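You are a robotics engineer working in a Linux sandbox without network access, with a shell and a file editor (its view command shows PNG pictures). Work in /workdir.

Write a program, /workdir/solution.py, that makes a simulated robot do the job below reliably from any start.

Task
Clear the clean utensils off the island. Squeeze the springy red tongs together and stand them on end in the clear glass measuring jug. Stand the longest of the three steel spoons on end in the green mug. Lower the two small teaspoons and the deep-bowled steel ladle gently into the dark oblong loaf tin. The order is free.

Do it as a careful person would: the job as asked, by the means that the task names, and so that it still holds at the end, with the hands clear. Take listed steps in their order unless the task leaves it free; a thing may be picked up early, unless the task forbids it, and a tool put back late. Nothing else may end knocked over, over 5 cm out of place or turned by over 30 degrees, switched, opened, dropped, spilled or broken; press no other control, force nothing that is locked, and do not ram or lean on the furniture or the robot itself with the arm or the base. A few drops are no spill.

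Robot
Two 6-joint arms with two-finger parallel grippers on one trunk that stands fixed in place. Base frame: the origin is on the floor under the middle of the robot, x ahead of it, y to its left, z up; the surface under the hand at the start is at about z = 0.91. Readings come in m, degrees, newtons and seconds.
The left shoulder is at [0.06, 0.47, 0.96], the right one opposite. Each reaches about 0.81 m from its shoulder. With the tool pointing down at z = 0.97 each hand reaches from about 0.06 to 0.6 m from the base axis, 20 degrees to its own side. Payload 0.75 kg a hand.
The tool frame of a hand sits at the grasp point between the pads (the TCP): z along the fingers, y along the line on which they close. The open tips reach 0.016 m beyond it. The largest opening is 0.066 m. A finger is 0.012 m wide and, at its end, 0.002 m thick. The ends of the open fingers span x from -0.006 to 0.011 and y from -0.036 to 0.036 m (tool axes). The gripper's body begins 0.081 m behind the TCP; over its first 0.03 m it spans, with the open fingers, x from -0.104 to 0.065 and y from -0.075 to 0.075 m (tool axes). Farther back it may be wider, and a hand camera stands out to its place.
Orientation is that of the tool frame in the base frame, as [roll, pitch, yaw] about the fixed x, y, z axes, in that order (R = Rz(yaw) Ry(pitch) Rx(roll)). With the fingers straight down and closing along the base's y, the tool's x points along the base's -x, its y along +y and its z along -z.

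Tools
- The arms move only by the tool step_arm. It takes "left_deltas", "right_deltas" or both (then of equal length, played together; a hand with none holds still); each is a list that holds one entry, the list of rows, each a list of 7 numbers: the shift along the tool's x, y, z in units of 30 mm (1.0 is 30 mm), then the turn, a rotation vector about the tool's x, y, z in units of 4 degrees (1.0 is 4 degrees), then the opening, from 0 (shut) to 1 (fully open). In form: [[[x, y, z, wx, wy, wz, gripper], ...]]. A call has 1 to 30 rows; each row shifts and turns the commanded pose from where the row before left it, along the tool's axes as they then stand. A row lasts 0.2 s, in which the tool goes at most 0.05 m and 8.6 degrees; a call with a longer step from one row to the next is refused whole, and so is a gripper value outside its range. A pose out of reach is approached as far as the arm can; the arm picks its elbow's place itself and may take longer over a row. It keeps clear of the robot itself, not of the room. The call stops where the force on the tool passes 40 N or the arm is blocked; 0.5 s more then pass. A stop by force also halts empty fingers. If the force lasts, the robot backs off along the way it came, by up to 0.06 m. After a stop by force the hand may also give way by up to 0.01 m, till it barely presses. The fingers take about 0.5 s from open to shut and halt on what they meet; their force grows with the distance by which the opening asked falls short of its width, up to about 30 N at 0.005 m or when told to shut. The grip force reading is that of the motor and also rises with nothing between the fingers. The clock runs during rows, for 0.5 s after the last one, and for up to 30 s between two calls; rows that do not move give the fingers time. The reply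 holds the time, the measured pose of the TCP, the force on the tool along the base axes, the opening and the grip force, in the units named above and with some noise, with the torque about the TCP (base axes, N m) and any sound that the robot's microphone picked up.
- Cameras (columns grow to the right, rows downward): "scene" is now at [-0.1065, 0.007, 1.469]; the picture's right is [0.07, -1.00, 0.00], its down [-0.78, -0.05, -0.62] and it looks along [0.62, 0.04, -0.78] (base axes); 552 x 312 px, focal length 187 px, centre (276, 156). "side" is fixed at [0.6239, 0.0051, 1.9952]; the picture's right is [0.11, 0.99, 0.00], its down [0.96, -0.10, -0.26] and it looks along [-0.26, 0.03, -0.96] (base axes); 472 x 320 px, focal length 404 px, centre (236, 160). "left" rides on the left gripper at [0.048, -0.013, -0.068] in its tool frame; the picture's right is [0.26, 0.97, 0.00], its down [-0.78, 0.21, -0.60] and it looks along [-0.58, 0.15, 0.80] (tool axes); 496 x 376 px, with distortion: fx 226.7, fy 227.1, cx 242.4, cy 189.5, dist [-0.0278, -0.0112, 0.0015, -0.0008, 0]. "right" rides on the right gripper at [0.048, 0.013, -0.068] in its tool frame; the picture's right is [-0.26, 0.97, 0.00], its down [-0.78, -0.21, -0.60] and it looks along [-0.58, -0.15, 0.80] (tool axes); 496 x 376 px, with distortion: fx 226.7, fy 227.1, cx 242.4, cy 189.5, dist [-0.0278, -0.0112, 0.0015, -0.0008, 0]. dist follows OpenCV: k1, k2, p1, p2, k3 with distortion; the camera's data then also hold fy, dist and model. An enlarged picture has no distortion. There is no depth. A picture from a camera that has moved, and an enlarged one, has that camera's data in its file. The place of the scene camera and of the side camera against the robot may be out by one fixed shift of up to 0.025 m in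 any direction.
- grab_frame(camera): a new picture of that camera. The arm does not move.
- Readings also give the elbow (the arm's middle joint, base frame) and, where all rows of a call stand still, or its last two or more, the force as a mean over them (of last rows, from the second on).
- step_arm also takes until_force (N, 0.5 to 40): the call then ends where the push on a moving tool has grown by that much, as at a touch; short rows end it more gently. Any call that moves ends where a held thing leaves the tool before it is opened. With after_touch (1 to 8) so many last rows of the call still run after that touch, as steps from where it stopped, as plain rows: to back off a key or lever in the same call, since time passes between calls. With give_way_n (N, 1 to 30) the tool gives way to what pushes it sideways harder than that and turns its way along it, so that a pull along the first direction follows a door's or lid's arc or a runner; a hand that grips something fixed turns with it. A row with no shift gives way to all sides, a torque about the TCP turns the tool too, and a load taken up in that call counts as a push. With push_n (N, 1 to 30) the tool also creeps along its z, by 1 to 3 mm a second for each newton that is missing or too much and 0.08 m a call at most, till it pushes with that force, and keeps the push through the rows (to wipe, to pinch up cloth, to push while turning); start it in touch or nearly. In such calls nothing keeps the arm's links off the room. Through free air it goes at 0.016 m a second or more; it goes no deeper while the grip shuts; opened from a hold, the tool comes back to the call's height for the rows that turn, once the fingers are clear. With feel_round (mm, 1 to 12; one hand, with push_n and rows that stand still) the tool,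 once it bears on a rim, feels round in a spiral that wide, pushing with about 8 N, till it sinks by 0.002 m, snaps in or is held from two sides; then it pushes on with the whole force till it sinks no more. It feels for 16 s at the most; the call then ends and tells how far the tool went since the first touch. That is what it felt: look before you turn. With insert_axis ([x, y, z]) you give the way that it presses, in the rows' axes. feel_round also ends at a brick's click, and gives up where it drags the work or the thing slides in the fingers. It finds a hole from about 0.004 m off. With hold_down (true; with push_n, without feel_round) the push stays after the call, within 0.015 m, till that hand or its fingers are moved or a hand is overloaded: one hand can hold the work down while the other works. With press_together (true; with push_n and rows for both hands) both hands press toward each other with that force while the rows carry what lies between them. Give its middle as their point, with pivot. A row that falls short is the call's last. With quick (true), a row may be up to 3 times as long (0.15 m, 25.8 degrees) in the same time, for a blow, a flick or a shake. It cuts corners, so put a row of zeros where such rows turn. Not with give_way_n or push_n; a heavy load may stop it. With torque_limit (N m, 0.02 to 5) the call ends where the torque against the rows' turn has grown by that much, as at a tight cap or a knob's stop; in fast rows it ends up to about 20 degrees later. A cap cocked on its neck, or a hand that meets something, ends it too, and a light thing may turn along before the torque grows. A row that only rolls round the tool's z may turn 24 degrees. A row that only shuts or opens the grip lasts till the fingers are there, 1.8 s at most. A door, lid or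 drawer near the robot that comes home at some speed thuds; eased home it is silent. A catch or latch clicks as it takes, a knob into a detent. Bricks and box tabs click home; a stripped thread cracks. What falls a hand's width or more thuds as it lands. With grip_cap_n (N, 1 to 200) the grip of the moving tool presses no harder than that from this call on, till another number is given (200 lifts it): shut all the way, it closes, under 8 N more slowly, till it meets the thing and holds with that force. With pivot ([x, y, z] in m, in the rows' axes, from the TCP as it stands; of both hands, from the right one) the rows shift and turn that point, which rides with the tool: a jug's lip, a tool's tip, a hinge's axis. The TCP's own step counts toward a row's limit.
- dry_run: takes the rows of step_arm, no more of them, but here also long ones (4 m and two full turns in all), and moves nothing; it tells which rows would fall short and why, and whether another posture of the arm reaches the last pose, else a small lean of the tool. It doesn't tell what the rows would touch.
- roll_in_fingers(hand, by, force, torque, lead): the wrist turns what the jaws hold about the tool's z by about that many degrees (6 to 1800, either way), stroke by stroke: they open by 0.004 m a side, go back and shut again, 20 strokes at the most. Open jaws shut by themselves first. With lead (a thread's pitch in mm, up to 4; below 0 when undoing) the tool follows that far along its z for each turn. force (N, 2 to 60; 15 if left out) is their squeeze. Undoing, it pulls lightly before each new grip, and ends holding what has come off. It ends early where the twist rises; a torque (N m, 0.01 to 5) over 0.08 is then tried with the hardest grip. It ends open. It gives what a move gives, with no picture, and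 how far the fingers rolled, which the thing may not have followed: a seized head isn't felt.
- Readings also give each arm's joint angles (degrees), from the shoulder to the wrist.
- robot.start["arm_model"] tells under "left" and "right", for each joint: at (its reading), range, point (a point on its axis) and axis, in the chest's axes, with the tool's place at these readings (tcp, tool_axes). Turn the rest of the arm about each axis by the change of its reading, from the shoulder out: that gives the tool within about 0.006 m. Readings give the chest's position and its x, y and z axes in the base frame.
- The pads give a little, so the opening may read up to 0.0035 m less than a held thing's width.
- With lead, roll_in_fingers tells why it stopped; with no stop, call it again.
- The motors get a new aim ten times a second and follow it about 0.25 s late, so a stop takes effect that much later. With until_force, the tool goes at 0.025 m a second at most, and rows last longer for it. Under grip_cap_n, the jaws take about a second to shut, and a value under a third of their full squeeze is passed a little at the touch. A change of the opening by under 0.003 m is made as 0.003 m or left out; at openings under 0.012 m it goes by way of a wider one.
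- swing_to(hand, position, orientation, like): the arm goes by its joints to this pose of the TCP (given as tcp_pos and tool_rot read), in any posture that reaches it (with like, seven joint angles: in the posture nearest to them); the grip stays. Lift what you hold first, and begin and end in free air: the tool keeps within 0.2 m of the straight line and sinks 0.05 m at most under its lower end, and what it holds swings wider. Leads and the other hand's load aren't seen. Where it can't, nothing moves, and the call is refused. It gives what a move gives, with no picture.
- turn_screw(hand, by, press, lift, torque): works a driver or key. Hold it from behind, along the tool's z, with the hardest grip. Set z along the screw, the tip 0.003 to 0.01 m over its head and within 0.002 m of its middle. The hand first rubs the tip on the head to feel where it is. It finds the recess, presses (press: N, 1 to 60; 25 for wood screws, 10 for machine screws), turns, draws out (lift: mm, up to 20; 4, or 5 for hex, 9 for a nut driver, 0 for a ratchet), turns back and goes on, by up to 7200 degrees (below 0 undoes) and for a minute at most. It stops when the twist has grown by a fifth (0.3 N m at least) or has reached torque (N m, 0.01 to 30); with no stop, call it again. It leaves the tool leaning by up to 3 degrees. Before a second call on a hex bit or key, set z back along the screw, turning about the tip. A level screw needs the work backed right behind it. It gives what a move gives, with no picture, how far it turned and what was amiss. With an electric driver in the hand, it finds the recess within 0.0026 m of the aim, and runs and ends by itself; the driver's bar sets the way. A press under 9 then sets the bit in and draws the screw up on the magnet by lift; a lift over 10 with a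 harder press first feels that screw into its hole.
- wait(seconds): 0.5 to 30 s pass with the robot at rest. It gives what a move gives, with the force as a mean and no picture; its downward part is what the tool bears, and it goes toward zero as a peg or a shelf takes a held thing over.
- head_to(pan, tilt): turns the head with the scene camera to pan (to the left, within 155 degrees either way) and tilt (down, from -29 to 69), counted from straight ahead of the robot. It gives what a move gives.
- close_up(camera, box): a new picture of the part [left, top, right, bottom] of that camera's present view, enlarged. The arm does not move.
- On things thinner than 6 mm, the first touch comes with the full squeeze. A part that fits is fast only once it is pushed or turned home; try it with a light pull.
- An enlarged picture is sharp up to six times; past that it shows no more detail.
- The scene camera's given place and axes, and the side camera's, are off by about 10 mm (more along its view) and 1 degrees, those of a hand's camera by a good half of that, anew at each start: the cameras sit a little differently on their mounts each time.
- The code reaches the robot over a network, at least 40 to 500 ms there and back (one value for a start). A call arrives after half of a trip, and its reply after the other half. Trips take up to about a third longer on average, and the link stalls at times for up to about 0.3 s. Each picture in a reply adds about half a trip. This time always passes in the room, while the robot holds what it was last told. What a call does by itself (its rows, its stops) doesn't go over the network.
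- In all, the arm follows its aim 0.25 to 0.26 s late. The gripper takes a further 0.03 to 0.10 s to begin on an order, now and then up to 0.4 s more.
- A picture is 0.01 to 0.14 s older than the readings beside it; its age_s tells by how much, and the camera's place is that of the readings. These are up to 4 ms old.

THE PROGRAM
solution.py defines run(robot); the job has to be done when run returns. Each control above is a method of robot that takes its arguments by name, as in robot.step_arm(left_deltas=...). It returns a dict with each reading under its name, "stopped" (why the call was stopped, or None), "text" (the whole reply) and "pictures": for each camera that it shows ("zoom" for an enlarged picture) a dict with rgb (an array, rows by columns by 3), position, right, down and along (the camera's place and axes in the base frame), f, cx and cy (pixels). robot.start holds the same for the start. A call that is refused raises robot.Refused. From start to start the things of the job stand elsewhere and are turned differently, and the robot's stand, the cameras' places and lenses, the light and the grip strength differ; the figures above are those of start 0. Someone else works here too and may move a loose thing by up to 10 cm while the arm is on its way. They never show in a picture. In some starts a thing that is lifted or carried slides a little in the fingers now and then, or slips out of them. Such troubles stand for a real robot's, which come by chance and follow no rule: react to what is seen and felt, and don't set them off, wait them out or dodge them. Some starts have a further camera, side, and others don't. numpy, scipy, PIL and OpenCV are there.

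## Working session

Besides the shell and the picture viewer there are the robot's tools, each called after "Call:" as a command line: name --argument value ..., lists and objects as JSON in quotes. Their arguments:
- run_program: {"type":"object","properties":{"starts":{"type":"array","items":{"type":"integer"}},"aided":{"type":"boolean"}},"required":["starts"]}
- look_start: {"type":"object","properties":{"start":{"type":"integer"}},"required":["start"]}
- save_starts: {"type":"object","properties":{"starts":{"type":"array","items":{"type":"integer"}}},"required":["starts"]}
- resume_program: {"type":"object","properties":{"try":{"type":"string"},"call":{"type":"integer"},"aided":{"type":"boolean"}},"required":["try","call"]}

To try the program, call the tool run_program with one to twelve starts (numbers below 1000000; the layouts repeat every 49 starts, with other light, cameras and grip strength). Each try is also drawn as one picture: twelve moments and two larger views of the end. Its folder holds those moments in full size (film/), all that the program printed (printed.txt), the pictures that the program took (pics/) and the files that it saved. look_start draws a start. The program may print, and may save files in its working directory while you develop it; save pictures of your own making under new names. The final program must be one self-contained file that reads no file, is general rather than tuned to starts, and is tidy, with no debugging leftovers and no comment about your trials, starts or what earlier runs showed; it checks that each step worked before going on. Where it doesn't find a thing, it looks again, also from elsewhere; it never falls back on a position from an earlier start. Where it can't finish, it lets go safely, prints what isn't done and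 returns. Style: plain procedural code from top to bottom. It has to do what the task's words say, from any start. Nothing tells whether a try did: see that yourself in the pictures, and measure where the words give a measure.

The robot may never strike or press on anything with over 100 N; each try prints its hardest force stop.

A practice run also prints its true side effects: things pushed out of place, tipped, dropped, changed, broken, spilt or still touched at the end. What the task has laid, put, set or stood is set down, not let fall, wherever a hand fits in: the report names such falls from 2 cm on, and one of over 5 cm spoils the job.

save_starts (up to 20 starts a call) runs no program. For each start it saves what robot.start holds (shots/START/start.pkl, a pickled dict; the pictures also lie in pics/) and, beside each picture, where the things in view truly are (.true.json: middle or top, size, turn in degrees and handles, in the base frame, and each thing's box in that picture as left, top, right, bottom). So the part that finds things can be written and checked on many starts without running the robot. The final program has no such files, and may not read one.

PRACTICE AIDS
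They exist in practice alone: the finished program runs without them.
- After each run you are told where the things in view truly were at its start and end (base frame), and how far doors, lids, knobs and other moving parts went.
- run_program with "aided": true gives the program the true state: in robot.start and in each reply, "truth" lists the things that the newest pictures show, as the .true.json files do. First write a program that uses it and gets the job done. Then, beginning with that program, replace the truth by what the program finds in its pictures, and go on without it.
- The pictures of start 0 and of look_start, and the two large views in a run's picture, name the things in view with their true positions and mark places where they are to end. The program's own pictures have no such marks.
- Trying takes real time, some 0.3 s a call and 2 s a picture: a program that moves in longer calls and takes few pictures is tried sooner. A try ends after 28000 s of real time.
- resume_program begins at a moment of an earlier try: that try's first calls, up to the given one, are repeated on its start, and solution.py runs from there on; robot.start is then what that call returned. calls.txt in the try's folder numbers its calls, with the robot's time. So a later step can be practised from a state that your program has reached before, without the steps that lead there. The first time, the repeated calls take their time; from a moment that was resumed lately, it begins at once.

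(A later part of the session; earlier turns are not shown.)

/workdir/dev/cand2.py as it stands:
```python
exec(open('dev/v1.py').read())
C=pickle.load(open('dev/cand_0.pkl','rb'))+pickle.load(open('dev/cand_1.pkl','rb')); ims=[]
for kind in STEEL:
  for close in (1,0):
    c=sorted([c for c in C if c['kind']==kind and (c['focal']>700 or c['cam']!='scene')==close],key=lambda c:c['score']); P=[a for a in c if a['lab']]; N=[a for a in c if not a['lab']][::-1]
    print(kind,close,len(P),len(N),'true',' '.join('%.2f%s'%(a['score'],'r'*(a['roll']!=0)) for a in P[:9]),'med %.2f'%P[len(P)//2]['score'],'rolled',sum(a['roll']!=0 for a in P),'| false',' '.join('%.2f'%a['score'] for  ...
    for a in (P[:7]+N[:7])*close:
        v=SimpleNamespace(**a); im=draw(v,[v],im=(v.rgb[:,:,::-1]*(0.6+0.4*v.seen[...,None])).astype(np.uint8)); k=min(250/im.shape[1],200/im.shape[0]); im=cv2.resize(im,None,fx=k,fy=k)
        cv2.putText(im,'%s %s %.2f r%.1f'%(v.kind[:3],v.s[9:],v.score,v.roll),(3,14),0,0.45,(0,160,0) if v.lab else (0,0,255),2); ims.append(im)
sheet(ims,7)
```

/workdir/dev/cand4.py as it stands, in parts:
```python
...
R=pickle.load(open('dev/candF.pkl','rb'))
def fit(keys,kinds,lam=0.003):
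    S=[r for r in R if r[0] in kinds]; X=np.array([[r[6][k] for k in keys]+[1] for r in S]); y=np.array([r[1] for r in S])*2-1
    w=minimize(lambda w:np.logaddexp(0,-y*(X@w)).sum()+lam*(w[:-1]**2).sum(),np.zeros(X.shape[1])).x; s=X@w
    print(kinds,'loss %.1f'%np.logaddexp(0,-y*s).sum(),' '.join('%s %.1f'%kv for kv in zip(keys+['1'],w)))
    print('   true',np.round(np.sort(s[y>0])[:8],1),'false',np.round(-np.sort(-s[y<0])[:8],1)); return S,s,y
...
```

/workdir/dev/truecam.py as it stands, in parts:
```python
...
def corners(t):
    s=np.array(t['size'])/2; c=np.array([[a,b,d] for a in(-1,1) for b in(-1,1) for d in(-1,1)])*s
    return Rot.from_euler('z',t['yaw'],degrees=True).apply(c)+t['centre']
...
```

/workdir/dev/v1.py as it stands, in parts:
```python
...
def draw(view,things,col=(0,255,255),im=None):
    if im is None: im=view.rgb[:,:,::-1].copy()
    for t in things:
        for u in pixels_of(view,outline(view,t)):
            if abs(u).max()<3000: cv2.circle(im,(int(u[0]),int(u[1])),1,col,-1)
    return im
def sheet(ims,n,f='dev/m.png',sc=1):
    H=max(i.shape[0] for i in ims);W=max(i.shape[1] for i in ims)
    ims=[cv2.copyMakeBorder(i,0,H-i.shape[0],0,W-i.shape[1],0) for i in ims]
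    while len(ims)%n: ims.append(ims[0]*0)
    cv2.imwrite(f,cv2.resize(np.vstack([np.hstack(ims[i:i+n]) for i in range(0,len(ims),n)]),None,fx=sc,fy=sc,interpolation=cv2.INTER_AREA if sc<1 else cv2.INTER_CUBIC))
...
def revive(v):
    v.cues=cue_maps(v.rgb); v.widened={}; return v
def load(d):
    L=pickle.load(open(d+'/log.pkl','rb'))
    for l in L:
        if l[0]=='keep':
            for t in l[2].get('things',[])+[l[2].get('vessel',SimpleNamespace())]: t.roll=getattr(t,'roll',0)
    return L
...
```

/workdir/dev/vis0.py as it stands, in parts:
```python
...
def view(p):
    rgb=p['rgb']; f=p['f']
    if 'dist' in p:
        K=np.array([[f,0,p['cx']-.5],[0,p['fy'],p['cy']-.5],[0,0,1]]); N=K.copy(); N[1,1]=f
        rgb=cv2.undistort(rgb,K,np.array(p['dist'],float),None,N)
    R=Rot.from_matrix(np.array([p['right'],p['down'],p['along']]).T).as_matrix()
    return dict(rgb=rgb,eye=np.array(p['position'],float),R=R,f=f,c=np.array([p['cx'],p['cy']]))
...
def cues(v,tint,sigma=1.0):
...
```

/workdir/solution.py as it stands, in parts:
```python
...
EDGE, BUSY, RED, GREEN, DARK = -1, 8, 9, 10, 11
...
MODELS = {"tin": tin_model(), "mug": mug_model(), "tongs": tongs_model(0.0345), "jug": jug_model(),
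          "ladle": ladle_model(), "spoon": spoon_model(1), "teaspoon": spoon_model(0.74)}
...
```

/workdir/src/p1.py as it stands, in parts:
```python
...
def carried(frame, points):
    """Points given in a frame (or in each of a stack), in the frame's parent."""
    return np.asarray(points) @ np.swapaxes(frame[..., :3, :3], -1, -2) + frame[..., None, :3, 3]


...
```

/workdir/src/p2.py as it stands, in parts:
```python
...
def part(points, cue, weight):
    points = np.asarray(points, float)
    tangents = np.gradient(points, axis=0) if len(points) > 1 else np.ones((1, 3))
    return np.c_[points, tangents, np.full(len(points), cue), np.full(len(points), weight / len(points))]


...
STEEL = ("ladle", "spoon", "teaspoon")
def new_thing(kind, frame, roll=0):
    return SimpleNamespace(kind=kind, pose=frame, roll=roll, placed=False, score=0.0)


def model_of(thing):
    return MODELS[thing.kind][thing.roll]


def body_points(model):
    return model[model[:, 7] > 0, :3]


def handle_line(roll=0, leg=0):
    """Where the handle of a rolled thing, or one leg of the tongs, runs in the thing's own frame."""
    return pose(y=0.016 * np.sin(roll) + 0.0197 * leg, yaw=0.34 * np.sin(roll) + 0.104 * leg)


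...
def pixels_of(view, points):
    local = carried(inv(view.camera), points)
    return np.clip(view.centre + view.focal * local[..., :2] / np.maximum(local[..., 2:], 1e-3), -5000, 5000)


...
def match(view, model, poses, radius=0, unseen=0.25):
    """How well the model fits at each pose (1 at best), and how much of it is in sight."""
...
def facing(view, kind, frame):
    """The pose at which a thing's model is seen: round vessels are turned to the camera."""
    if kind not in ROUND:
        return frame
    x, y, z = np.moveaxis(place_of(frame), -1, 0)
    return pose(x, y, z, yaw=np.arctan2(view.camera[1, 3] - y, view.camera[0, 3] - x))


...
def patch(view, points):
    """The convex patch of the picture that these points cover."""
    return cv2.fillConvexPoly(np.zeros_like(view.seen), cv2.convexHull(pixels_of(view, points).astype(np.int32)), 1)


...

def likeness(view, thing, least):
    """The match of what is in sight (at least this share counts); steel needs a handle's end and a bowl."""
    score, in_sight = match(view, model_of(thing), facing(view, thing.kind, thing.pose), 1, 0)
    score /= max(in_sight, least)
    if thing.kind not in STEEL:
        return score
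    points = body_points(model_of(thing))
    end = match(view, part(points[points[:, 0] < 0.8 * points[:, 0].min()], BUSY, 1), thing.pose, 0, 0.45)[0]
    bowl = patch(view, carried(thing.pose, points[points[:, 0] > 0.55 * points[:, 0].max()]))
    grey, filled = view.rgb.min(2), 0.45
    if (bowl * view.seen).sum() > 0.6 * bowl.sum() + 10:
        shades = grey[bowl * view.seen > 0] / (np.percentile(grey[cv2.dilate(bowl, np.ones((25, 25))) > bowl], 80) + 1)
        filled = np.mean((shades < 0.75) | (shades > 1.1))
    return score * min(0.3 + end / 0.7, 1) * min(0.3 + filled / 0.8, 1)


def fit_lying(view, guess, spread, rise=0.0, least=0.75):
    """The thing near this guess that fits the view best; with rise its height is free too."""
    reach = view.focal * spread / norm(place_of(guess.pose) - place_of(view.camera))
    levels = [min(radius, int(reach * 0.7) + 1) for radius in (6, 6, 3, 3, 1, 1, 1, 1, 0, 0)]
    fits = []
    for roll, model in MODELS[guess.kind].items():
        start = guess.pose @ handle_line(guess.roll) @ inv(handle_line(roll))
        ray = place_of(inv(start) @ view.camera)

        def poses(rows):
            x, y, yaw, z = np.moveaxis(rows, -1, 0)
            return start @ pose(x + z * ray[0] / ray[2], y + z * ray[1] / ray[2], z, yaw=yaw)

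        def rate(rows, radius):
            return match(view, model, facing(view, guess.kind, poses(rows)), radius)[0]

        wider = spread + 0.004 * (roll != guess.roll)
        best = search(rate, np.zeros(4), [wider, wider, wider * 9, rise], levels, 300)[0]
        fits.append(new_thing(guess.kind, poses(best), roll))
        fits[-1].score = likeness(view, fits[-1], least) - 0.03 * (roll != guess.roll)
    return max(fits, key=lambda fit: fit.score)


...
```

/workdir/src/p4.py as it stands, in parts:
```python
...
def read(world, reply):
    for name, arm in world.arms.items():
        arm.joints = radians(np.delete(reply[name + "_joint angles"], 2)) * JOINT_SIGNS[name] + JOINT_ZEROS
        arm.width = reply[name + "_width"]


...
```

```bash
cd /workdir && diff old/src008/p2.py src/p2.py | grep '^<' | sed -n 1,200p; cat dev/cand3.py dev/cand4.py
```

```text
< # absent). The origin is under the thing's middle; x points to the bowl or the tips.
< EDGE, BUSY, RED, GREEN, DARK = -1, 8, 9, 10, 11
< def strip(x, half, z, weight):
<         part(line(x, side * half, z), EDGE, weight / 2),
<         part(line(x, side * (half + 0.01), z), BUSY, -weight / 3))]
< def spoon_model(size):
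<     return np.vstack(strip(x * size, half * size, z * size, 0.48) + [
<         part(line(-0.0945, [-0.002, 0.002], 0.003) * size, EDGE, 0.1),
<         part(line(-0.0945 * size - np.array([0.009, 0.016]), 0, 0.003), BUSY, -0.15),
<         part(arc(0.031, 0.0195, 0.013, 16, 150, 0.0635) * size, EDGE, 0.42),
<         part(arc(0.031 * size + 0.01, 0.0195 * size + 0.011, 0.011 * size, 10, 140, 0.0635 * size), BUSY, -0.25)])
< def ladle_model():
<     z = np.interp(x, [-0.08, -0.05, -0.02, 0, 0.02, 0.05], [0.031, 0.023, 0.0147, 0.0092, 0.0048, 0.0012])
<     rim = carried(pose(0.07, 0, 0.032, pitch=radians(-70)), arc(0.028, 0.028, 0, 14, 150))
<     hook = carried(pose(-0.087, 0, 0.0165, roll=pi / 2), arc(0.0125, 0.0125, 0, 10))
<     return np.vstack(strip(x, half, z, 0.46) + [
<         part(hook, BUSY, 0.14),
<         part(line(-0.116, [-0.01, 0.01], 0.018), BUSY, -0.07),
<         part(rim, EDGE, 0.3),
<         part(line(0.085, [0, 0.012, -0.012, 0], [0.03, 0.035, 0.035, 0.045]), BUSY, 0.1),
<         part(arc(0.05, 0.05, 0.025, 7, 90, 0.075), BUSY, -0.12)])
<             across, up = np.resize([[-0.002, -0.007], [0.002, 0.007], [0.002, -0.007], [-0.002, 0.007]], (len(x), 2)).T
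<     """The outline of a round vessel, whose model is always turned to face the camera."""
< MODELS = {"tin": tin_model(), "mug": mug_model(), "tongs": tongs_model(0.0345), "jug": jug_model(),
<           "ladle": ladle_model(), "spoon": spoon_model(1), "teaspoon": spoon_model(0.74)}
<     """Maps from 0 to 1: edges in eight directions, any edge, red, green and dark."""
<     tints = [((red - np.maximum(green, blue)) / (red + 10) - 0.25) / 0.2 * ((green - blue) / (red + 10) < 0.15),
<              ((green - np.maximum(red, blue)) / (green + 10) - 0.1) / 0.15,
<              (0.55 - grey / np.percentile(grey, 85)) / 0.15]
<     return np.array(edges + [busy] + [np.clip(tint, 0, 1) for tint in tints], np.float32)
<     return view.centre + view.focal * local[..., :2] / np.maximum(local[..., 2:], 1e-3)
<             cv2.GaussianBlur(cue if index == BUSY else cv2.dilate(cue, disc), (0, 0), 0.6 + 0.5 * radius)
< def match(view, model, poses, radius=0):
<     return (widened(view, radius)[cue, row, column] * seen) @ model[:, 7] + 0.25 * (1 - seen) @ wanted, seen @ wanted
<     model = MODELS[thing.kind]
<     points = model[model[:, 7] > 0, :3]
< def hide(view, points):
<     """Leave the convex patch that these points cover out of all further fits."""
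<     corners = cv2.convexHull(np.clip(pixels_of(view, points), -5000, 5000).astype(np.int32))
<     cv2.fillConvexPoly(view.seen, corners, 0)
<     cv2.polylines(view.seen, [corners], True, 0, 3)
< 
< 
< def hide_thing(view, thing):
<     points = outline(view, thing)
<     if thing.kind in VESSELS:
<         return hide(view, points)
<     points = np.vstack([points + [0, 0, 0.005], points - [0, 0, 0.005]])
<     x = carried(inv(thing.pose), points)[:, 0]
<     for start in np.sort(x)[::8]:
<         hide(view, points[(x >= start) & (x <= start + 0.055)])
< 
< 
< def fit_lying(view, kind, guess, spread=0.008, rise=0.0):
<     """Refine the pose of a thing on the table; with rise its height is free too."""
<     reach = view.focal * spread / norm(place_of(guess) - place_of(view.camera))
<     ray = place_of(inv(guess) @ view.camera)
< 
<     def poses(rows):
<         x, y, yaw, z = np.moveaxis(rows, -1, 0)
<         return guess @ pose(x + z * ray[0] / ray[2], y + z * ray[1] / ray[2], z, yaw=yaw)
< 
<     def rate(rows, radius):
<         return match(view, MODELS[kind], facing(view, kind, poses(rows)), radius)[0]
< 
<     levels = [min(radius, int(reach * 0.7) + 1) for radius in (6, 6, 3, 3, 1, 1, 0, 0, 0, 0)]
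<     frame = poses(search(rate, np.zeros(4), [spread, spread, spread * 9, rise], levels, 300)[0])
<     return frame, likeness(view, kind, frame)
< 
< 
< def likeness(view, kind, frame):
<     """The model's match; a steel thing also needs the end of its handle and a bowl that shines."""
<     score = match(view, MODELS[kind], facing(view, kind, frame))[0]
<     if kind not in STEEL:
<     points = MODELS[kind][MODELS[kind][:, 7] > 0, :3]
<     end, end_seen = match(view, part(points[points[:, 0] < 0.8 * points[:, 0].min()], BUSY, 1), frame)
<     corners = pixels_of(view, carried(frame, points[points[:, 0] > 0.55 * points[:, 0].max()]))
<     bowl = cv2.fillConvexPoly(np.zeros_like(view.seen), cv2.convexHull(corners.astype(np.int32)), 1)
<     grey, shine = view.rgb.min(2), 0.6
<         table = np.percentile(grey[cv2.dilate(bowl, np.ones((25, 25))) > bowl], 80) + 1
<         dull, bright = np.percentile(grey[bowl * view.seen > 0], [10, 99]) / table
<         shine = np.clip(min(bright - 1, 0.75 - dull) / 0.25, 0, 1)
<     return score * np.clip(0.2 + (end + 0.25 * (1 - end_seen)) / 0.7, 0, 1) * (0.55 + 0.45 * shine)
<     """The likeliest poses of a kind of thing anywhere within reach in this view."""
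<     model = MODELS[kind]
<     probe = {"tin": ([0, 0, 0.07], DARK), "mug": ([0, 0, 0.03], GREEN), "tongs": ([0, 0, 0.015], RED),
<              "jug": ([0, 0.054, 0.118], BUSY)}.get(kind, ([0, 0, 0.01], BUSY))
<     likely, in_sight = match(view, part([probe[0]], probe[1], 1), pose(x, y, TABLE), 6 if kind == "tongs" else 1)
<     spots = np.c_[x, y][(in_sight > 0) & (likely > (0.03 if kind == "jug" else 0.3))]
<     yaws = np.arange(0, {"tin": pi, "mug": 0.01, "jug": 0.01}.get(kind, 2 * pi), radians(6))
<     scores = np.array([match(view, model, upright @ pose(yaw=yaw), 2)[0] for yaw in yaws])
<         found.append(fit_lying(view, kind, upright[spot] @ pose(yaw=yaws[turn]), 0.004))
exec(open('dev/v1.py').read())
C=pickle.load(open('dev/cand_0.pkl','rb'))+pickle.load(open('dev/cand_1.pkl','rb')); F=[]
for c in C:
    v=revive(SimpleNamespace(**c)); v.seen=v.seen.astype(np.float32); M=MODELS[c['kind']]; f=c['pose']; x=M[:,0]; pos=M[:,7]>0; E=x[pos].max()
    def m(sel,r=0,v=v):
        mm=M[sel].copy(); mm[:,7]=1/len(mm); return float(match(v,mm,f,r)[0])
    handle=(M[:,6]==EDGE)&(np.arange(len(M))<(40 if c['kind']!='ladle' else 48)); bowl=(M[:,6]==EDGE)&~handle&(x>0); neg=~pos
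    v2=SimpleNamespace(**{**vars(v),'cues':np.clip((v.cues-0.6)/0.4,0,1),'widened':{}})
    points=M[pos,:3]; corners=pixels_of(v,carried(f,points[points[:,0]>0.55*E])); B=cv2.fillConvexPoly(np.zeros_like(v.seen),cv2.convexHull(corners.astype(np.int32)),1)
    grey=v.rgb.min(2).astype(float); table=np.percentile(grey[cv2.dilate(B,np.ones((25,25)))>B],80)+1 if B.any() else 1; ins=grey[B*v.seen>0]/table
    if len(ins)<10: ins=np.ones(3)
    d=dict(h0=m(handle),h1=m(handle,1),h2=m(handle,2),b0=m(bowl),b1=m(bowl,1),b2=m(bowl,2),bmin=min(m(bowl&(M[:,1]>0),1),m(bowl&(M[:,1]<0),1)),
      hend=min(m(handle&(x<-0.5*E),1),m(handle&(x>-0.5*E),1)),
      end=float(match(v,part(points[points[:,0]<0.8*points[:,0].min()],BUSY,1),f)[0]),ns=m(neg&(abs(x)<0.9*E)&(x<0.45*E)),nb=m(neg&(x>0.45*E)),ne=m(neg&(x<-0.97*E)),
      ss=m(neg&(abs(x)<0.9*E)&(x<0.45*E),0,v2),sb=m(neg&(x>0.45*E),0,v2),se=m(neg&(x<-0.97*E),0,v2),
      bright=np.clip(np.percentile(ins,99)-1,0,.25)*4,dull=np.clip(.75-np.percentile(ins,10),0,.25)*4,fill=np.mean((ins<0.72)|(ins>1.1)),table=min(table/150,1))
    F.append(d)
pickle.dump([(c['kind'],c['lab'],c['cam'],c['s'],c['score'],c['near'],d) for c,d in zip(C,F)],open('dev/candF.pkl','wb'))
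import pickle,numpy as np
from scipy.optimize import minimize
R=pickle.load(open('dev/candF.pkl','rb'))
def fit(keys,kinds,lam=0.003):
    S=[r for r in R if r[0] in kinds]; X=np.array([[r[6][k] for k in keys]+[1] for r in S]); y=np.array([r[1] for r in S])*2-1
    w=minimize(lambda w:np.logaddexp(0,-y*(X@w)).sum()+lam*(w[:-1]**2).sum(),np.zeros(X.shape[1])).x; s=X@w
    print(kinds,'loss %.1f'%np.logaddexp(0,-y*s).sum(),' '.join('%s %.1f'%kv for kv in zip(keys+['1'],w)))
    print('   true',np.round(np.sort(s[y>0])[:8],1),'false',np.round(-np.sort(-s[y<0])[:8],1)); return S,s,y
if __name__=='__main__':
  for k in('ladle','spoon','teaspoon'):
    S=[r for r in R if r[0]==k]; print(k,sum(r[1] for r in S),len(S),'old true',np.round(sorted(r[4] for r in S if r[1])[:8],2),'false',np.round(sorted((r[4] for r in S if not r[1]),reverse=True)[:8],2))
  for kinds in(['spoon','teaspoon'],['ladle']):
    fit(list(R[0][6]),kinds,0.01)
    fit(['h1','b1','end','ns','nb','ne','bright','dull','fill'],kinds,0.01)
    fit(['h1','b1','end','ss','sb','se','bright','dull','fill'],kinds,0.01)
```

```bash
cd /workdir && export OMP_NUM_THREADS=1 OPENBLAS_NUM_THREADS=1 && python dev/cand2.py && python dev/cand3.py && python dev/cand4.py
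```

```text
ladle 1 19 175 true 0.47r 0.48r 0.51r 0.52r 0.55r 0.55r 0.57r 0.60r 0.60r med 0.61 rolled 9 | false 0.57 0.57 0.55 0.55 0.53 0.52 0.52 0.51 0.50
ladle 0 18 102 true 0.41 0.51 0.52r 0.52r 0.53 0.53 0.54 0.56 0.56r med 0.56 rolled 5 | false 0.58 0.56 0.55 0.53 0.52 0.52 0.49 0.49 0.47
spoon 1 5 204 true 0.70 0.74 0.75 0.76 0.79 med 0.75 rolled 0 | false 0.54 0.52 0.52 0.51 0.48 0.47 0.47 0.47 0.47
spoon 0 5 90 true 0.64 0.69 0.70 0.73 0.81 med 0.70 rolled 0 | false 0.54 0.52 0.52 0.51 0.50 0.49 0.49 0.49 0.48
teaspoon 1 26 208 true 0.42r 0.52 0.55 0.56 0.57 0.62 0.64 0.64 0.64 med 0.67 rolled 1 | false 0.49 0.48 0.48 0.48 0.47 0.47 0.47 0.46 0.46
teaspoon 0 25 95 true 0.50 0.55 0.55 0.58 0.60 0.61 0.62 0.63 0.63 med 0.64 rolled 0 | false 0.54 0.51 0.51 0.49 0.49 0.47 0.47 0.46 0.45Traceback (most recent call last):
  File "/workdir/dev/cand3.py", line 4, in <module>
    v=revive(SimpleNamespace(**c)); v.seen=v.seen.astype(np.float32); M=MODELS[c['kind']]; f=c['pose']; x=M[:,0]; pos=M[:,7]>0; E=x[pos].max()
                                                                                                          ~^^^^^
KeyError: (slice(None, None, None), 0)
```

View /workdir/dev/m.png

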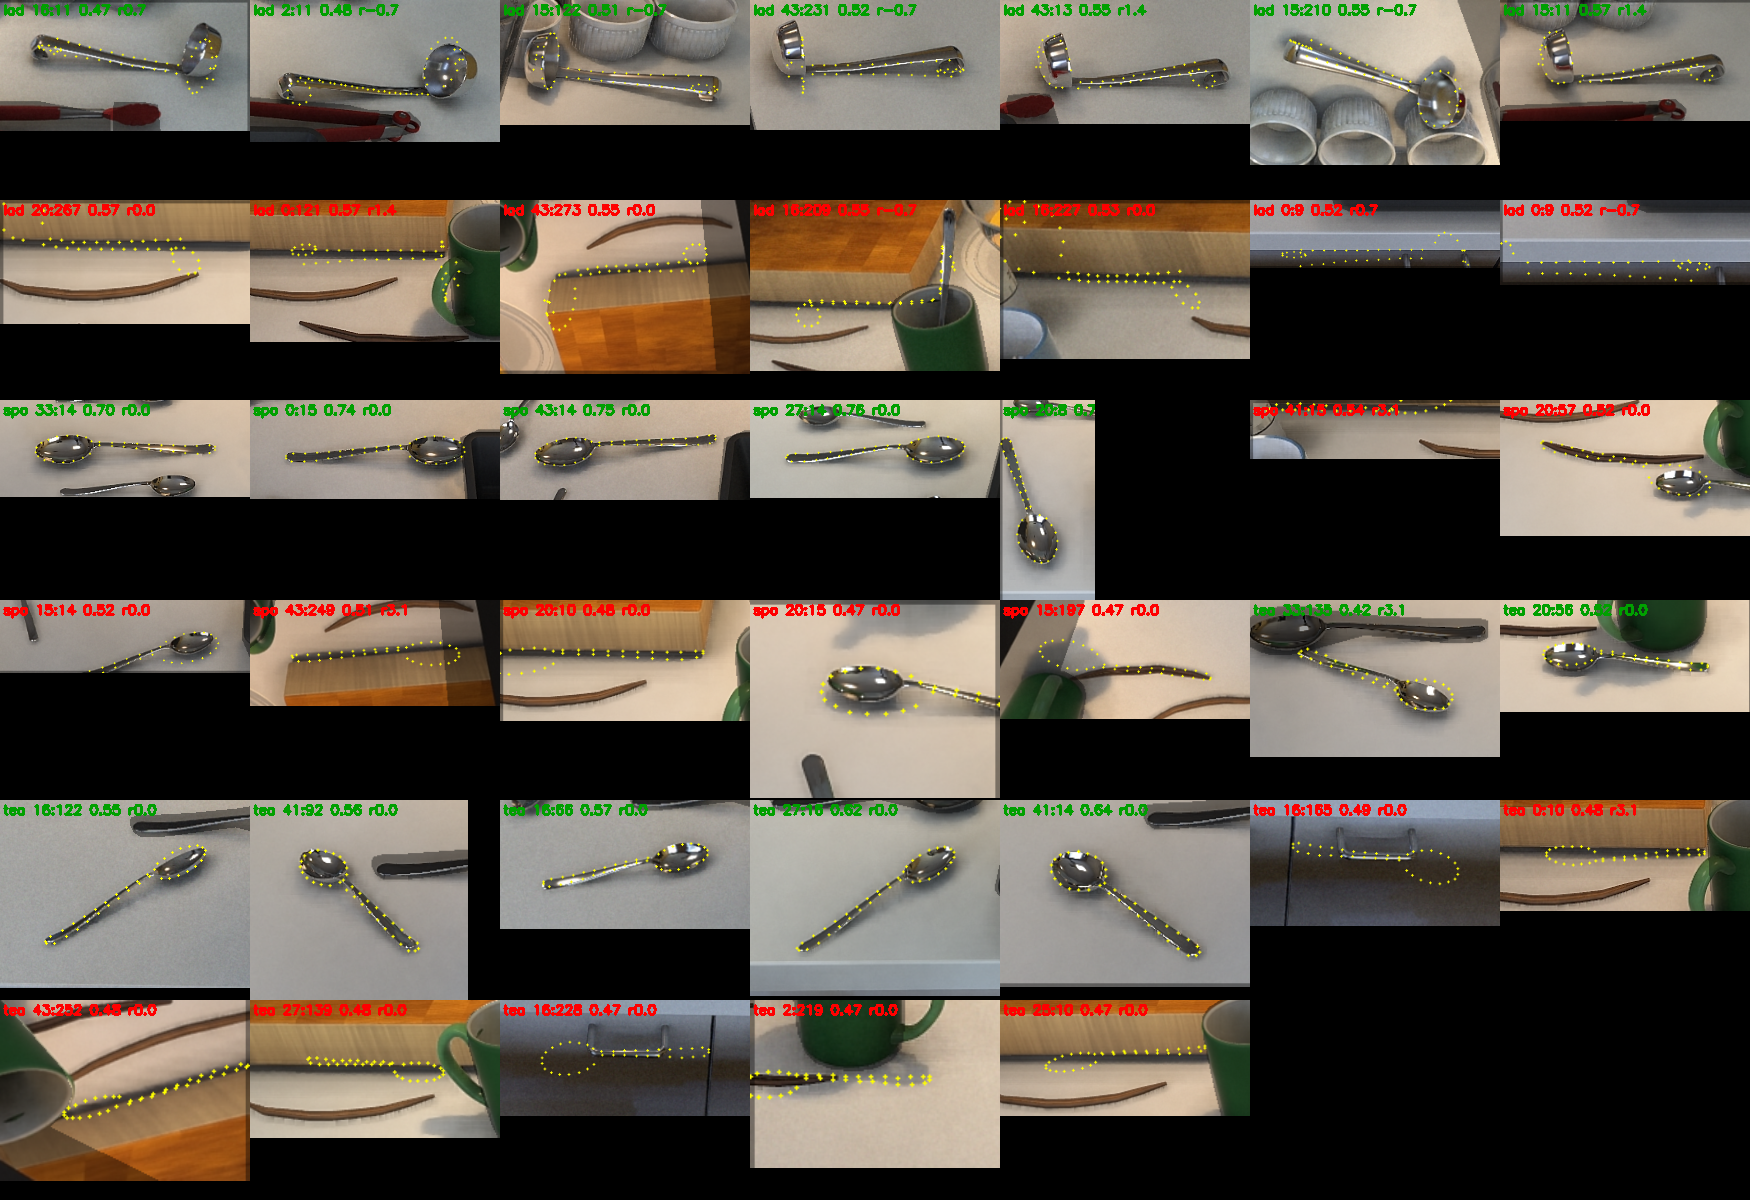

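```bash
cd /workdir && export OMP_NUM_THREADS=1 OPENBLAS_NUM_THREADS=1 && cat > dev/cand3.py <<'E'
exec(open('dev/v1.py').read())
C=pickle.load(open('dev/cand_0.pkl','rb'))+pickle.load(open('dev/cand_1.pkl','rb')); F=[]
for c in C:
    v=revive(SimpleNamespace(**c)); v.seen=v.seen.astype(np.float32); M=MODELS[c['kind']][c['roll']]; f=c['pose']; x=M[:,0]; pos=M[:,7]>0; E=x[pos].max()
    def m(sel,r=0,v=v):
        mm=M[sel].copy(); mm[:,7]=1/len(mm); return float(match(v,mm,f,r)[0])
    handle=(M[:,6]==EDGE)&(np.arange(len(M))<(40 if c['kind']!='ladle' else 48)); bowl=(M[:,6]==EDGE)&~handle&(x>0); neg=~pos
    points=M[pos,:3]; corners=pixels_of(v,carried(f,points[points[:,0]>0.55*E])); B=cv2.fillConvexPoly(np.zeros_like(v.seen),cv2.convexHull(corners.astype(np.int32)),1)
    grey=v.rgb.min(2).astype(float); table=np.percentile(grey[cv2.dilate(B,np.ones((25,25)))>B],80)+1 if B.any() else 1; ins=grey[B*v.seen>0]/table
    if len(ins)<10: ins=np.ones(3)
    # colour beside
    U=np.clip(pixels_of(v,carried(f,M[neg,:3])).astype(int),0,np.array(v.rgb.shape[1::-1])-1); ok=v.seen[U[:,1],U[:,0]]>0
    col=cv2.GaussianBlur(v.rgb.astype(np.float32),(0,0),1.5)[U[ok,1],U[ok,0]]+5
    if len(col)<5: col=np.ones((5,3))
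    ch=np.log(col[:,0]/col[:,2]); br=np.log(col.mean(1))
    d=dict(score=c['score'],h1=m(handle,1),b1=m(bowl,1),bmin=min(m(bowl&(M[:,1]>0),1),m(bowl&(M[:,1]<0),1)) if c['roll'] in(0,pi) else m(bowl,1),
      end=float(match(v,part(points[points[:,0]<0.8*points[:,0].min()],BUSY,1),f)[0]),ss=m(neg&(abs(x)<0.9*E)&(x<0.45*E)),sb=m(neg&(x>0.45*E)),se=m(neg&(x<-0.97*E)),
      bright=np.clip(np.percentile(ins,99)-1,0,.25)*4,dull=np.clip(.75-np.percentile(ins,10),0,.25)*4,fill=np.mean((ins<0.72)|(ins>1.1)),
      tint=np.percentile(ch,80)-np.percentile(ch,20),shade=np.percentile(br,80)-np.percentile(br,20),seen=float(match(v,M,f)[1]),
      rough=np.clip(np.std(ins),0,0.4),busy=float(v.cues[BUSY][B>0].mean()) if B.any() else 0)
    d['shine']=min(d['bright'],d['dull'])
    F.append(d)
pickle.dump([(c['kind'],c['lab'],c['cam'],c['s'],c['score'],c['near'],d) for c,d in zip(C,F)],open('dev/candF.pkl','wb'))
E
python dev/cand3.py && python - <<'E'
import sys; sys.path.insert(0,'dev')
from cand4 import *
for kinds in(['spoon','teaspoon'],['ladle']):
    fit(list(R[0][6]),kinds,0.01)
    fit(['score','shine','tint'],kinds,0.01)
    fit(['score','shine','tint','shade','seen'],kinds,0.01)
    fit(['score','busy','tint','rough'],kinds,0.01)
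    S=[r for r in R if r[0] in kinds]
    for k in ('shine','tint','shade','busy','rough','bright','dull','seen'):
        print('   ',k,'true',np.round(np.percentile([r[6][k] for r in S if r[1]],[0,5,25,50,75,95,100]),2),'false>.42',np.round(np.percentile([r[6][k] for r in S if not r[1] and r[4]>0.42],[0,5,25,50,75,95,100]),2))
E
```

```text
['spoon', 'teaspoon'] loss 6.3 score 10.6 h1 0.5 b1 7.2 bmin -0.0 end 6.8 ss -8.2 sb 5.1 se 1.7 bright 2.1 dull 1.3 fill 0.4 tint 1.4 shade -5.4 seen 3.1 rough 4.6 busy 1.7 shine 3.3 1 -25.9
   true [-0.6 -0.2  0.9  1.3  1.3  2.   2.9  3.1] false [ 0.3 -0.5 -1.7 -1.9 -2.4 -2.4 -2.4 -2.4]
['spoon', 'teaspoon'] loss 14.1 score 23.5 shine 6.0 tint -2.8 1 -18.0
   true [-2.2 -0.4 -0.2  0.7  0.8  0.8  1.   1.4] false [ 0.2  0.2  0.  -0.5 -0.5 -1.  -1.2 -1.3]
['spoon', 'teaspoon'] loss 12.0 score 21.0 shine 5.3 tint -0.6 shade -2.4 seen 8.4 1 -23.4
   true [-1.8 -0.6  0.2  0.5  1.2  1.3  1.7  1.8] false [ 0.4  0.3  0.2 -0.5 -1.1 -1.1 -1.5 -1.9]
['spoon', 'teaspoon'] loss 16.5 score 25.3 busy 4.8 tint -5.5 rough 8.7 1 -19.6
   true [-3.  -1.3 -0.4 -0.3  0.5  1.   1.2  1.4] false [ 0.5 -0.  -0.8 -1.  -1.1 -1.2 -1.6 -1.8]
    shine true [0.4 1.  1.  1.  1.  1.  1. ] false>.42 [0.   0.   0.   0.   0.36 1.   1.  ]
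    tint true [0.03 0.03 0.05 0.06 0.07 0.11 0.18] false>.42 [0.01 0.03 0.06 0.16 0.38 0.5  0.98]
    shade true [0.08 0.09 0.16 0.21 0.25 0.3  0.72] false>.42 [0.01 0.06 0.2  0.39 0.52 0.9  1.36]
    busy true [0.66 0.68 0.74 0.77 0.82 0.86 0.9 ] false>.42 [0.   0.31 0.5  0.66 0.73 0.85 0.93]
    rough true [0.21 0.22 0.25 0.29 0.32 0.4  0.4 ] false>.42 [0.   0.07 0.13 0.19 0.24 0.35 0.37]
    bright true [0.4 1.  1.  1.  1.  1.  1. ] false>.42 [0.   0.   0.   0.   0.36 1.   1.  ]
    dull true [1. 1. 1. 1. 1. 1. 1.] false>.42 [0.   0.42 1.   1.   1.   1.   1.  ]
    seen true [0.91 0.94 1.   1.   1.   1.   1.  ] false>.42 [0.5  0.63 0.73 0.88 0.97 1.   1.  ]
['ladle'] loss 6.3 score 9.7 h1 12.0 b1 0.6 bmin 2.8 end 7.4 ss -3.4 sb -3.9 se 0.3 bright 1.4 dull 1.2 fill 1.1 tint -8.1 shade 2.8 seen 6.4 rough -3.2 busy 4.3 shine 2.6 1 -32.7
   true [-1.   0.8  1.   1.1  1.4  1.6  2.   2.1] false [-0.8 -1.3 -1.3 -1.5 -1.8 -1.9 -2.  -2.2]
['ladle'] loss 22.0 score 22.2 shine 5.2 tint -8.0 1 -15.2
   true [-3.6 -1.5 -0.7 -0.3  0.3  0.4  0.5  0.7] false [ 0.9  0.5  0.1 -0.1 -0.5 -0.8 -0.9 -1.2]
['ladle'] loss 13.0 score 21.9 shine 3.6 tint -10.0 shade 3.4 seen 10.5 1 -24.5
   true [-1.8 -0.6 -0.3  0.   1.3  1.3  1.3  1.4] false [-0.4 -0.5 -0.7 -1.2 -1.4 -1.5 -1.5 -1.6]
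['ladle'] loss 27.8 score 23.2 busy 7.2 tint -8.3 rough -0.8 1 -15.9
   true [-2.2 -2.  -1.6 -1.  -0.5 -0.3  0.   0.4] false [ 0.8  0.4  0.2  0.1  0.  -0.  -0.2 -0.4]
    shine true [0.14 1.   1.   1.   1.   1.   1.  ] false>.42 [0.   0.   0.   0.05 0.67 1.   1.  ]
    tint true [0.06 0.07 0.08 0.1  0.12 0.15 0.18] false>.42 [0.01 0.03 0.1  0.33 0.4  0.77 0.86]
    shade true [0.22 0.26 0.42 0.46 0.5  0.56 0.58] false>.42 [0.01 0.03 0.25 0.4  0.46 1.89 2.04]
    busy true [0.56 0.56 0.64 0.71 0.76 0.83 0.87] false>.42 [0.   0.28 0.37 0.45 0.57 0.76 0.83]
    rough true [0.21 0.22 0.25 0.33 0.37 0.4  0.4 ] false>.42 [0.01 0.09 0.17 0.21 0.3  0.38 0.4 ]
    bright true [0.14 1.   1.   1.   1.   1.   1.  ] false>.42 [0.   0.   0.   0.07 0.93 1.   1.  ]
    dull true [1. 1. 1. 1. 1. 1. 1.] false>.42 [0.   0.49 1.   1.   1.   1.   1.  ]
    seen true [0.95 0.96 1.   1.   1.   1.   1.  ] false>.42 [0.46 0.56 0.71 0.83 0.99 1.   1.  ]
```

```bash
cd /workdir && export OMP_NUM_THREADS=1 OPENBLAS_NUM_THREADS=1 && python - <<'E'
import re
s=open('src/p2.py').read()
a=s.index('def likeness'); b=s.index('def fit_lying')
s=s[:a]+'''def likeness(view, thing, least):
    """The match of what is in sight (at least this share counts). Steel also needs the end of a
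    handle, a bowl that glints, and table of one colour all round."""
    model = model_of(thing)
    score, in_sight = match(view, model, facing(view, thing.kind, thing.pose), 1, 0)
    score /= max(in_sight, least)
    if thing.kind not in STEEL:
        return score
    points = body_points(model)
    end = match(view, part(points[points[:, 0] < 0.8 * points[:, 0].min()], BUSY, 1), thing.pose, 0, 0.6)[0]
    bowl = patch(view, carried(thing.pose, points[points[:, 0] > 0.55 * points[:, 0].max()]))
    grey, glint = view.rgb.min(2), 0.7
    if (bowl * view.seen).sum() > 0.6 * bowl.sum() + 10:
        table = np.percentile(grey[cv2.dilate(bowl, np.ones((25, 25))) > bowl], 80) + 1
        dull, bright = np.percentile(grey[bowl * view.seen > 0], [10, 99]) / table
        glint = np.clip(min(bright - 1, 0.75 - dull) / 0.25, 0, 1)
    pixels = pixels_of(view, carried(thing.pose, model[model[:, 7] < 0, :3]))
    columns, rows = np.clip(pixels, 0, np.array(grey.shape[::-1]) - 1).astype(int).T
    red, _, blue = cv2.blur(view.rgb, (5, 5))[rows, columns][view.seen[rows, columns] > 0].T + 5.0
    tints = np.ptp(np.percentile(np.log(red / blue), [20, 80])) if len(red) else 0
    return score * min(0.3 + end / 0.7, 1) * (0.6 + 0.4 * glint) * np.clip(1.3 - 1.5 * tints, 0.6, 1)


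'''+s[b:]
open('src/p2.py','w').write(s)
E
cat > dev/roll.py <<'E'
exec(open('dev/v1.py').read())
C=pickle.load(open('dev/cand_0.pkl','rb'))+pickle.load(open('dev/cand_1.pkl','rb')); ims=[]
ALL=dict(MODELS['ladle'])
for c in C:
    if c['kind']!='ladle' or not c['lab']: continue
    v=revive(SimpleNamespace(**c)); v.seen=v.seen.astype(np.float32); out=[]
    for roll in ALL:
        MODELS['ladle']={roll:ALL[roll]}
        g=new_thing('ladle',c['pose']@handle_line(c['roll'])@inv(handle_line(roll)),roll)
        f=fit_lying(v,g,0.006); out.append(f)
    MODELS['ladle']=ALL
    print(c['s'][9:],c['cam'],int(c['focal']),np.array([round(f.score*100) for f in out]))
    if c['focal']>700 or c['cam']!='scene':
        im=draw(v,[out[0]]); k=min(360/im.shape[1],260/im.shape[0]); im=cv2.resize(im,None,fx=k,fy=k); cv2.putText(im,c['s'][9:]+' %.2f'%out[0].score,(3,14),0,0.5,(0,160,0),2); ims.append(im)
sheet(ims,5)
E
python dev/roll.py
```

```text
0:6 scene 483 [55 52 57 21 58]
0:11 scene 927 [60 52 64 21 56]
0:13 scene 1007 [61 33 54 19 53]
0:168 scene 483 [55 53 59 21 58]
16:6 scene 485 [54 49 51 56 22]
16:11 scene 961 [62 46 50 60 23]
16:11 scene 961 [61 45 50 60 22]
16:260 scene 485 [50 57 45 49 20]
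16:261 scene 487 [52 56 45 49 31]
16:262 scene 988 [53 64 42 51 15]
20:6 scene 483 [60 40 53 61 20]
20:11 scene 921 [62 50 44 58 21]
27:6 scene 486 [59 60 55 60 37]
27:11 scene 932 [63 54 54 53 21]
41:6 scene 484 [50 53 55 41 50]
41:13 scene 1026 [64 51 63 36 56]
15:6 scene 483 [57 53 49 27 55]
15:11 scene 990 [58 53 49 39 61]
15:11 scene 990 [61 52 49 32 61]
15:45 scene 683 [56 54 50 41 61]
15:122 scene 1230 [45 54 47 36 32]
15:156 scene 477 [41 44 27 37 40]
15:210 right 384 [55 58 47 39 40]
2:6 scene 483 [61 55 52 53 35]
2:11 scene 907 [66 51 44 45 31]
2:11 scene 907 [66 52 43 45 17]
25:6 scene 485 [57 55 53 28 57]
25:12 scene 932 [65 54 55 43 58]
33:6 scene 485 [62 58 47 31 58]
33:11 scene 967 [62 54 52 27 59]
33:131 scene 477 [62 61 48 39 62]
43:6 scene 483 [67 57 52 26 62]
43:13 scene 990 [65 52 55 32 58]
43:13 scene 990 [61 52 49 31 57]
43:44 scene 651 [34 32 45 27 56]
43:93 scene 651 [65 55 45 27 57]
43:231 scene 967 [66 52 56 19 47]
```

View /workdir/dev/m.png

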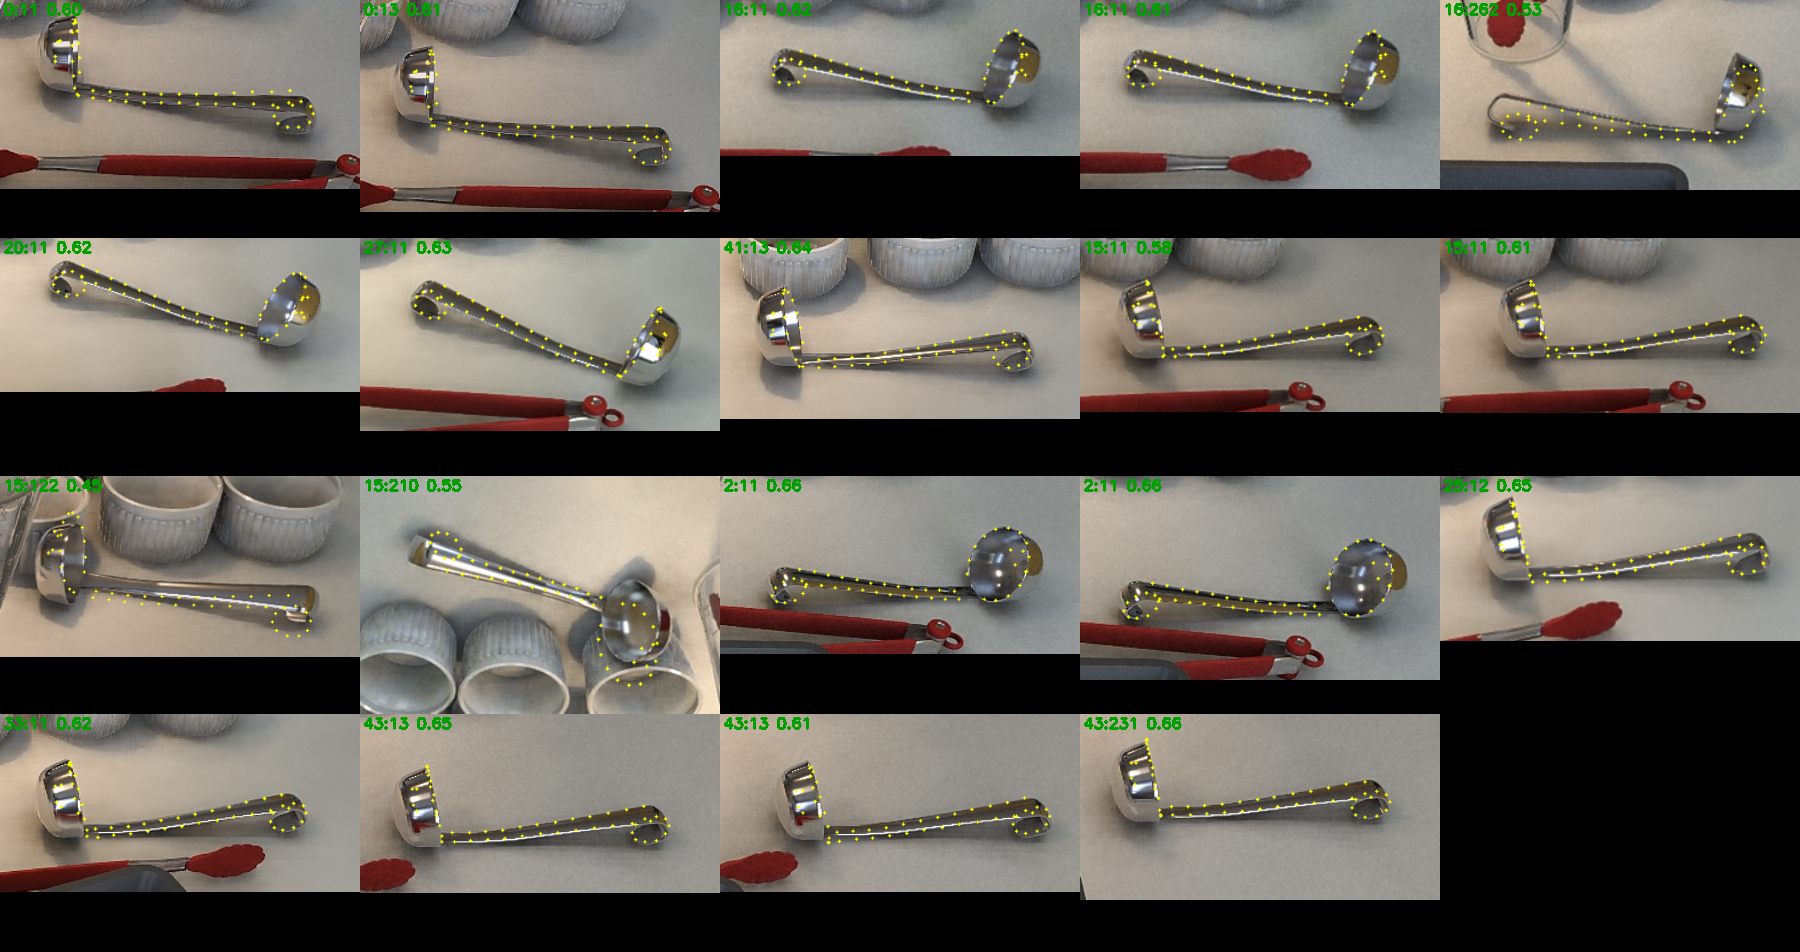

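```bash
cd /workdir && export OMP_NUM_THREADS=1 OPENBLAS_NUM_THREADS=1 && sed -i 's/- 0.03 \* (roll != guess.roll)/- 0.05 * (roll != 0)/; s/rise=0.0, least=0.75/rise=0.0, least=0.9/' src/p2.py && (python dev/cand.py 0 'runs/008*' & python dev/cand.py 1 'runs/008*'; wait) && python dev/cand2.py
```

```text
474
458
ladle 1 18 182 true 0.46r 0.49r 0.50r 0.53r 0.55 0.55r 0.59r 0.59r 0.60 med 0.61 rolled 7 | false 0.45 0.45 0.45 0.44 0.43 0.43 0.42 0.42 0.41
ladle 0 16 94 true 0.39r 0.50r 0.51 0.51r 0.52 0.53 0.54r 0.56 0.57r med 0.57 rolled 5 | false 0.47 0.47 0.45 0.43 0.42 0.40 0.40 0.40 0.39
spoon 1 5 192 true 0.70 0.73 0.75 0.76 0.79 med 0.75 rolled 0 | false 0.51 0.49 0.46 0.45 0.44 0.42 0.41 0.40 0.40
spoon 0 5 84 true 0.55 0.64 0.69 0.70 0.81 med 0.69 rolled 0 | false 0.53 0.52 0.50 0.50 0.49 0.43 0.42 0.42 0.41
teaspoon 1 26 202 true 0.40r 0.54 0.54 0.56 0.57 0.63 0.64 0.64 0.64 med 0.67 rolled 1 | false 0.40 0.40 0.38 0.38 0.38 0.37 0.37 0.36 0.36
teaspoon 0 25 83 true 0.50 0.54 0.55 0.58 0.60 0.61 0.62 0.62 0.63 med 0.64 rolled 0 | false 0.44 0.44 0.43 0.43 0.41 0.41 0.40 0.40 0.40
```

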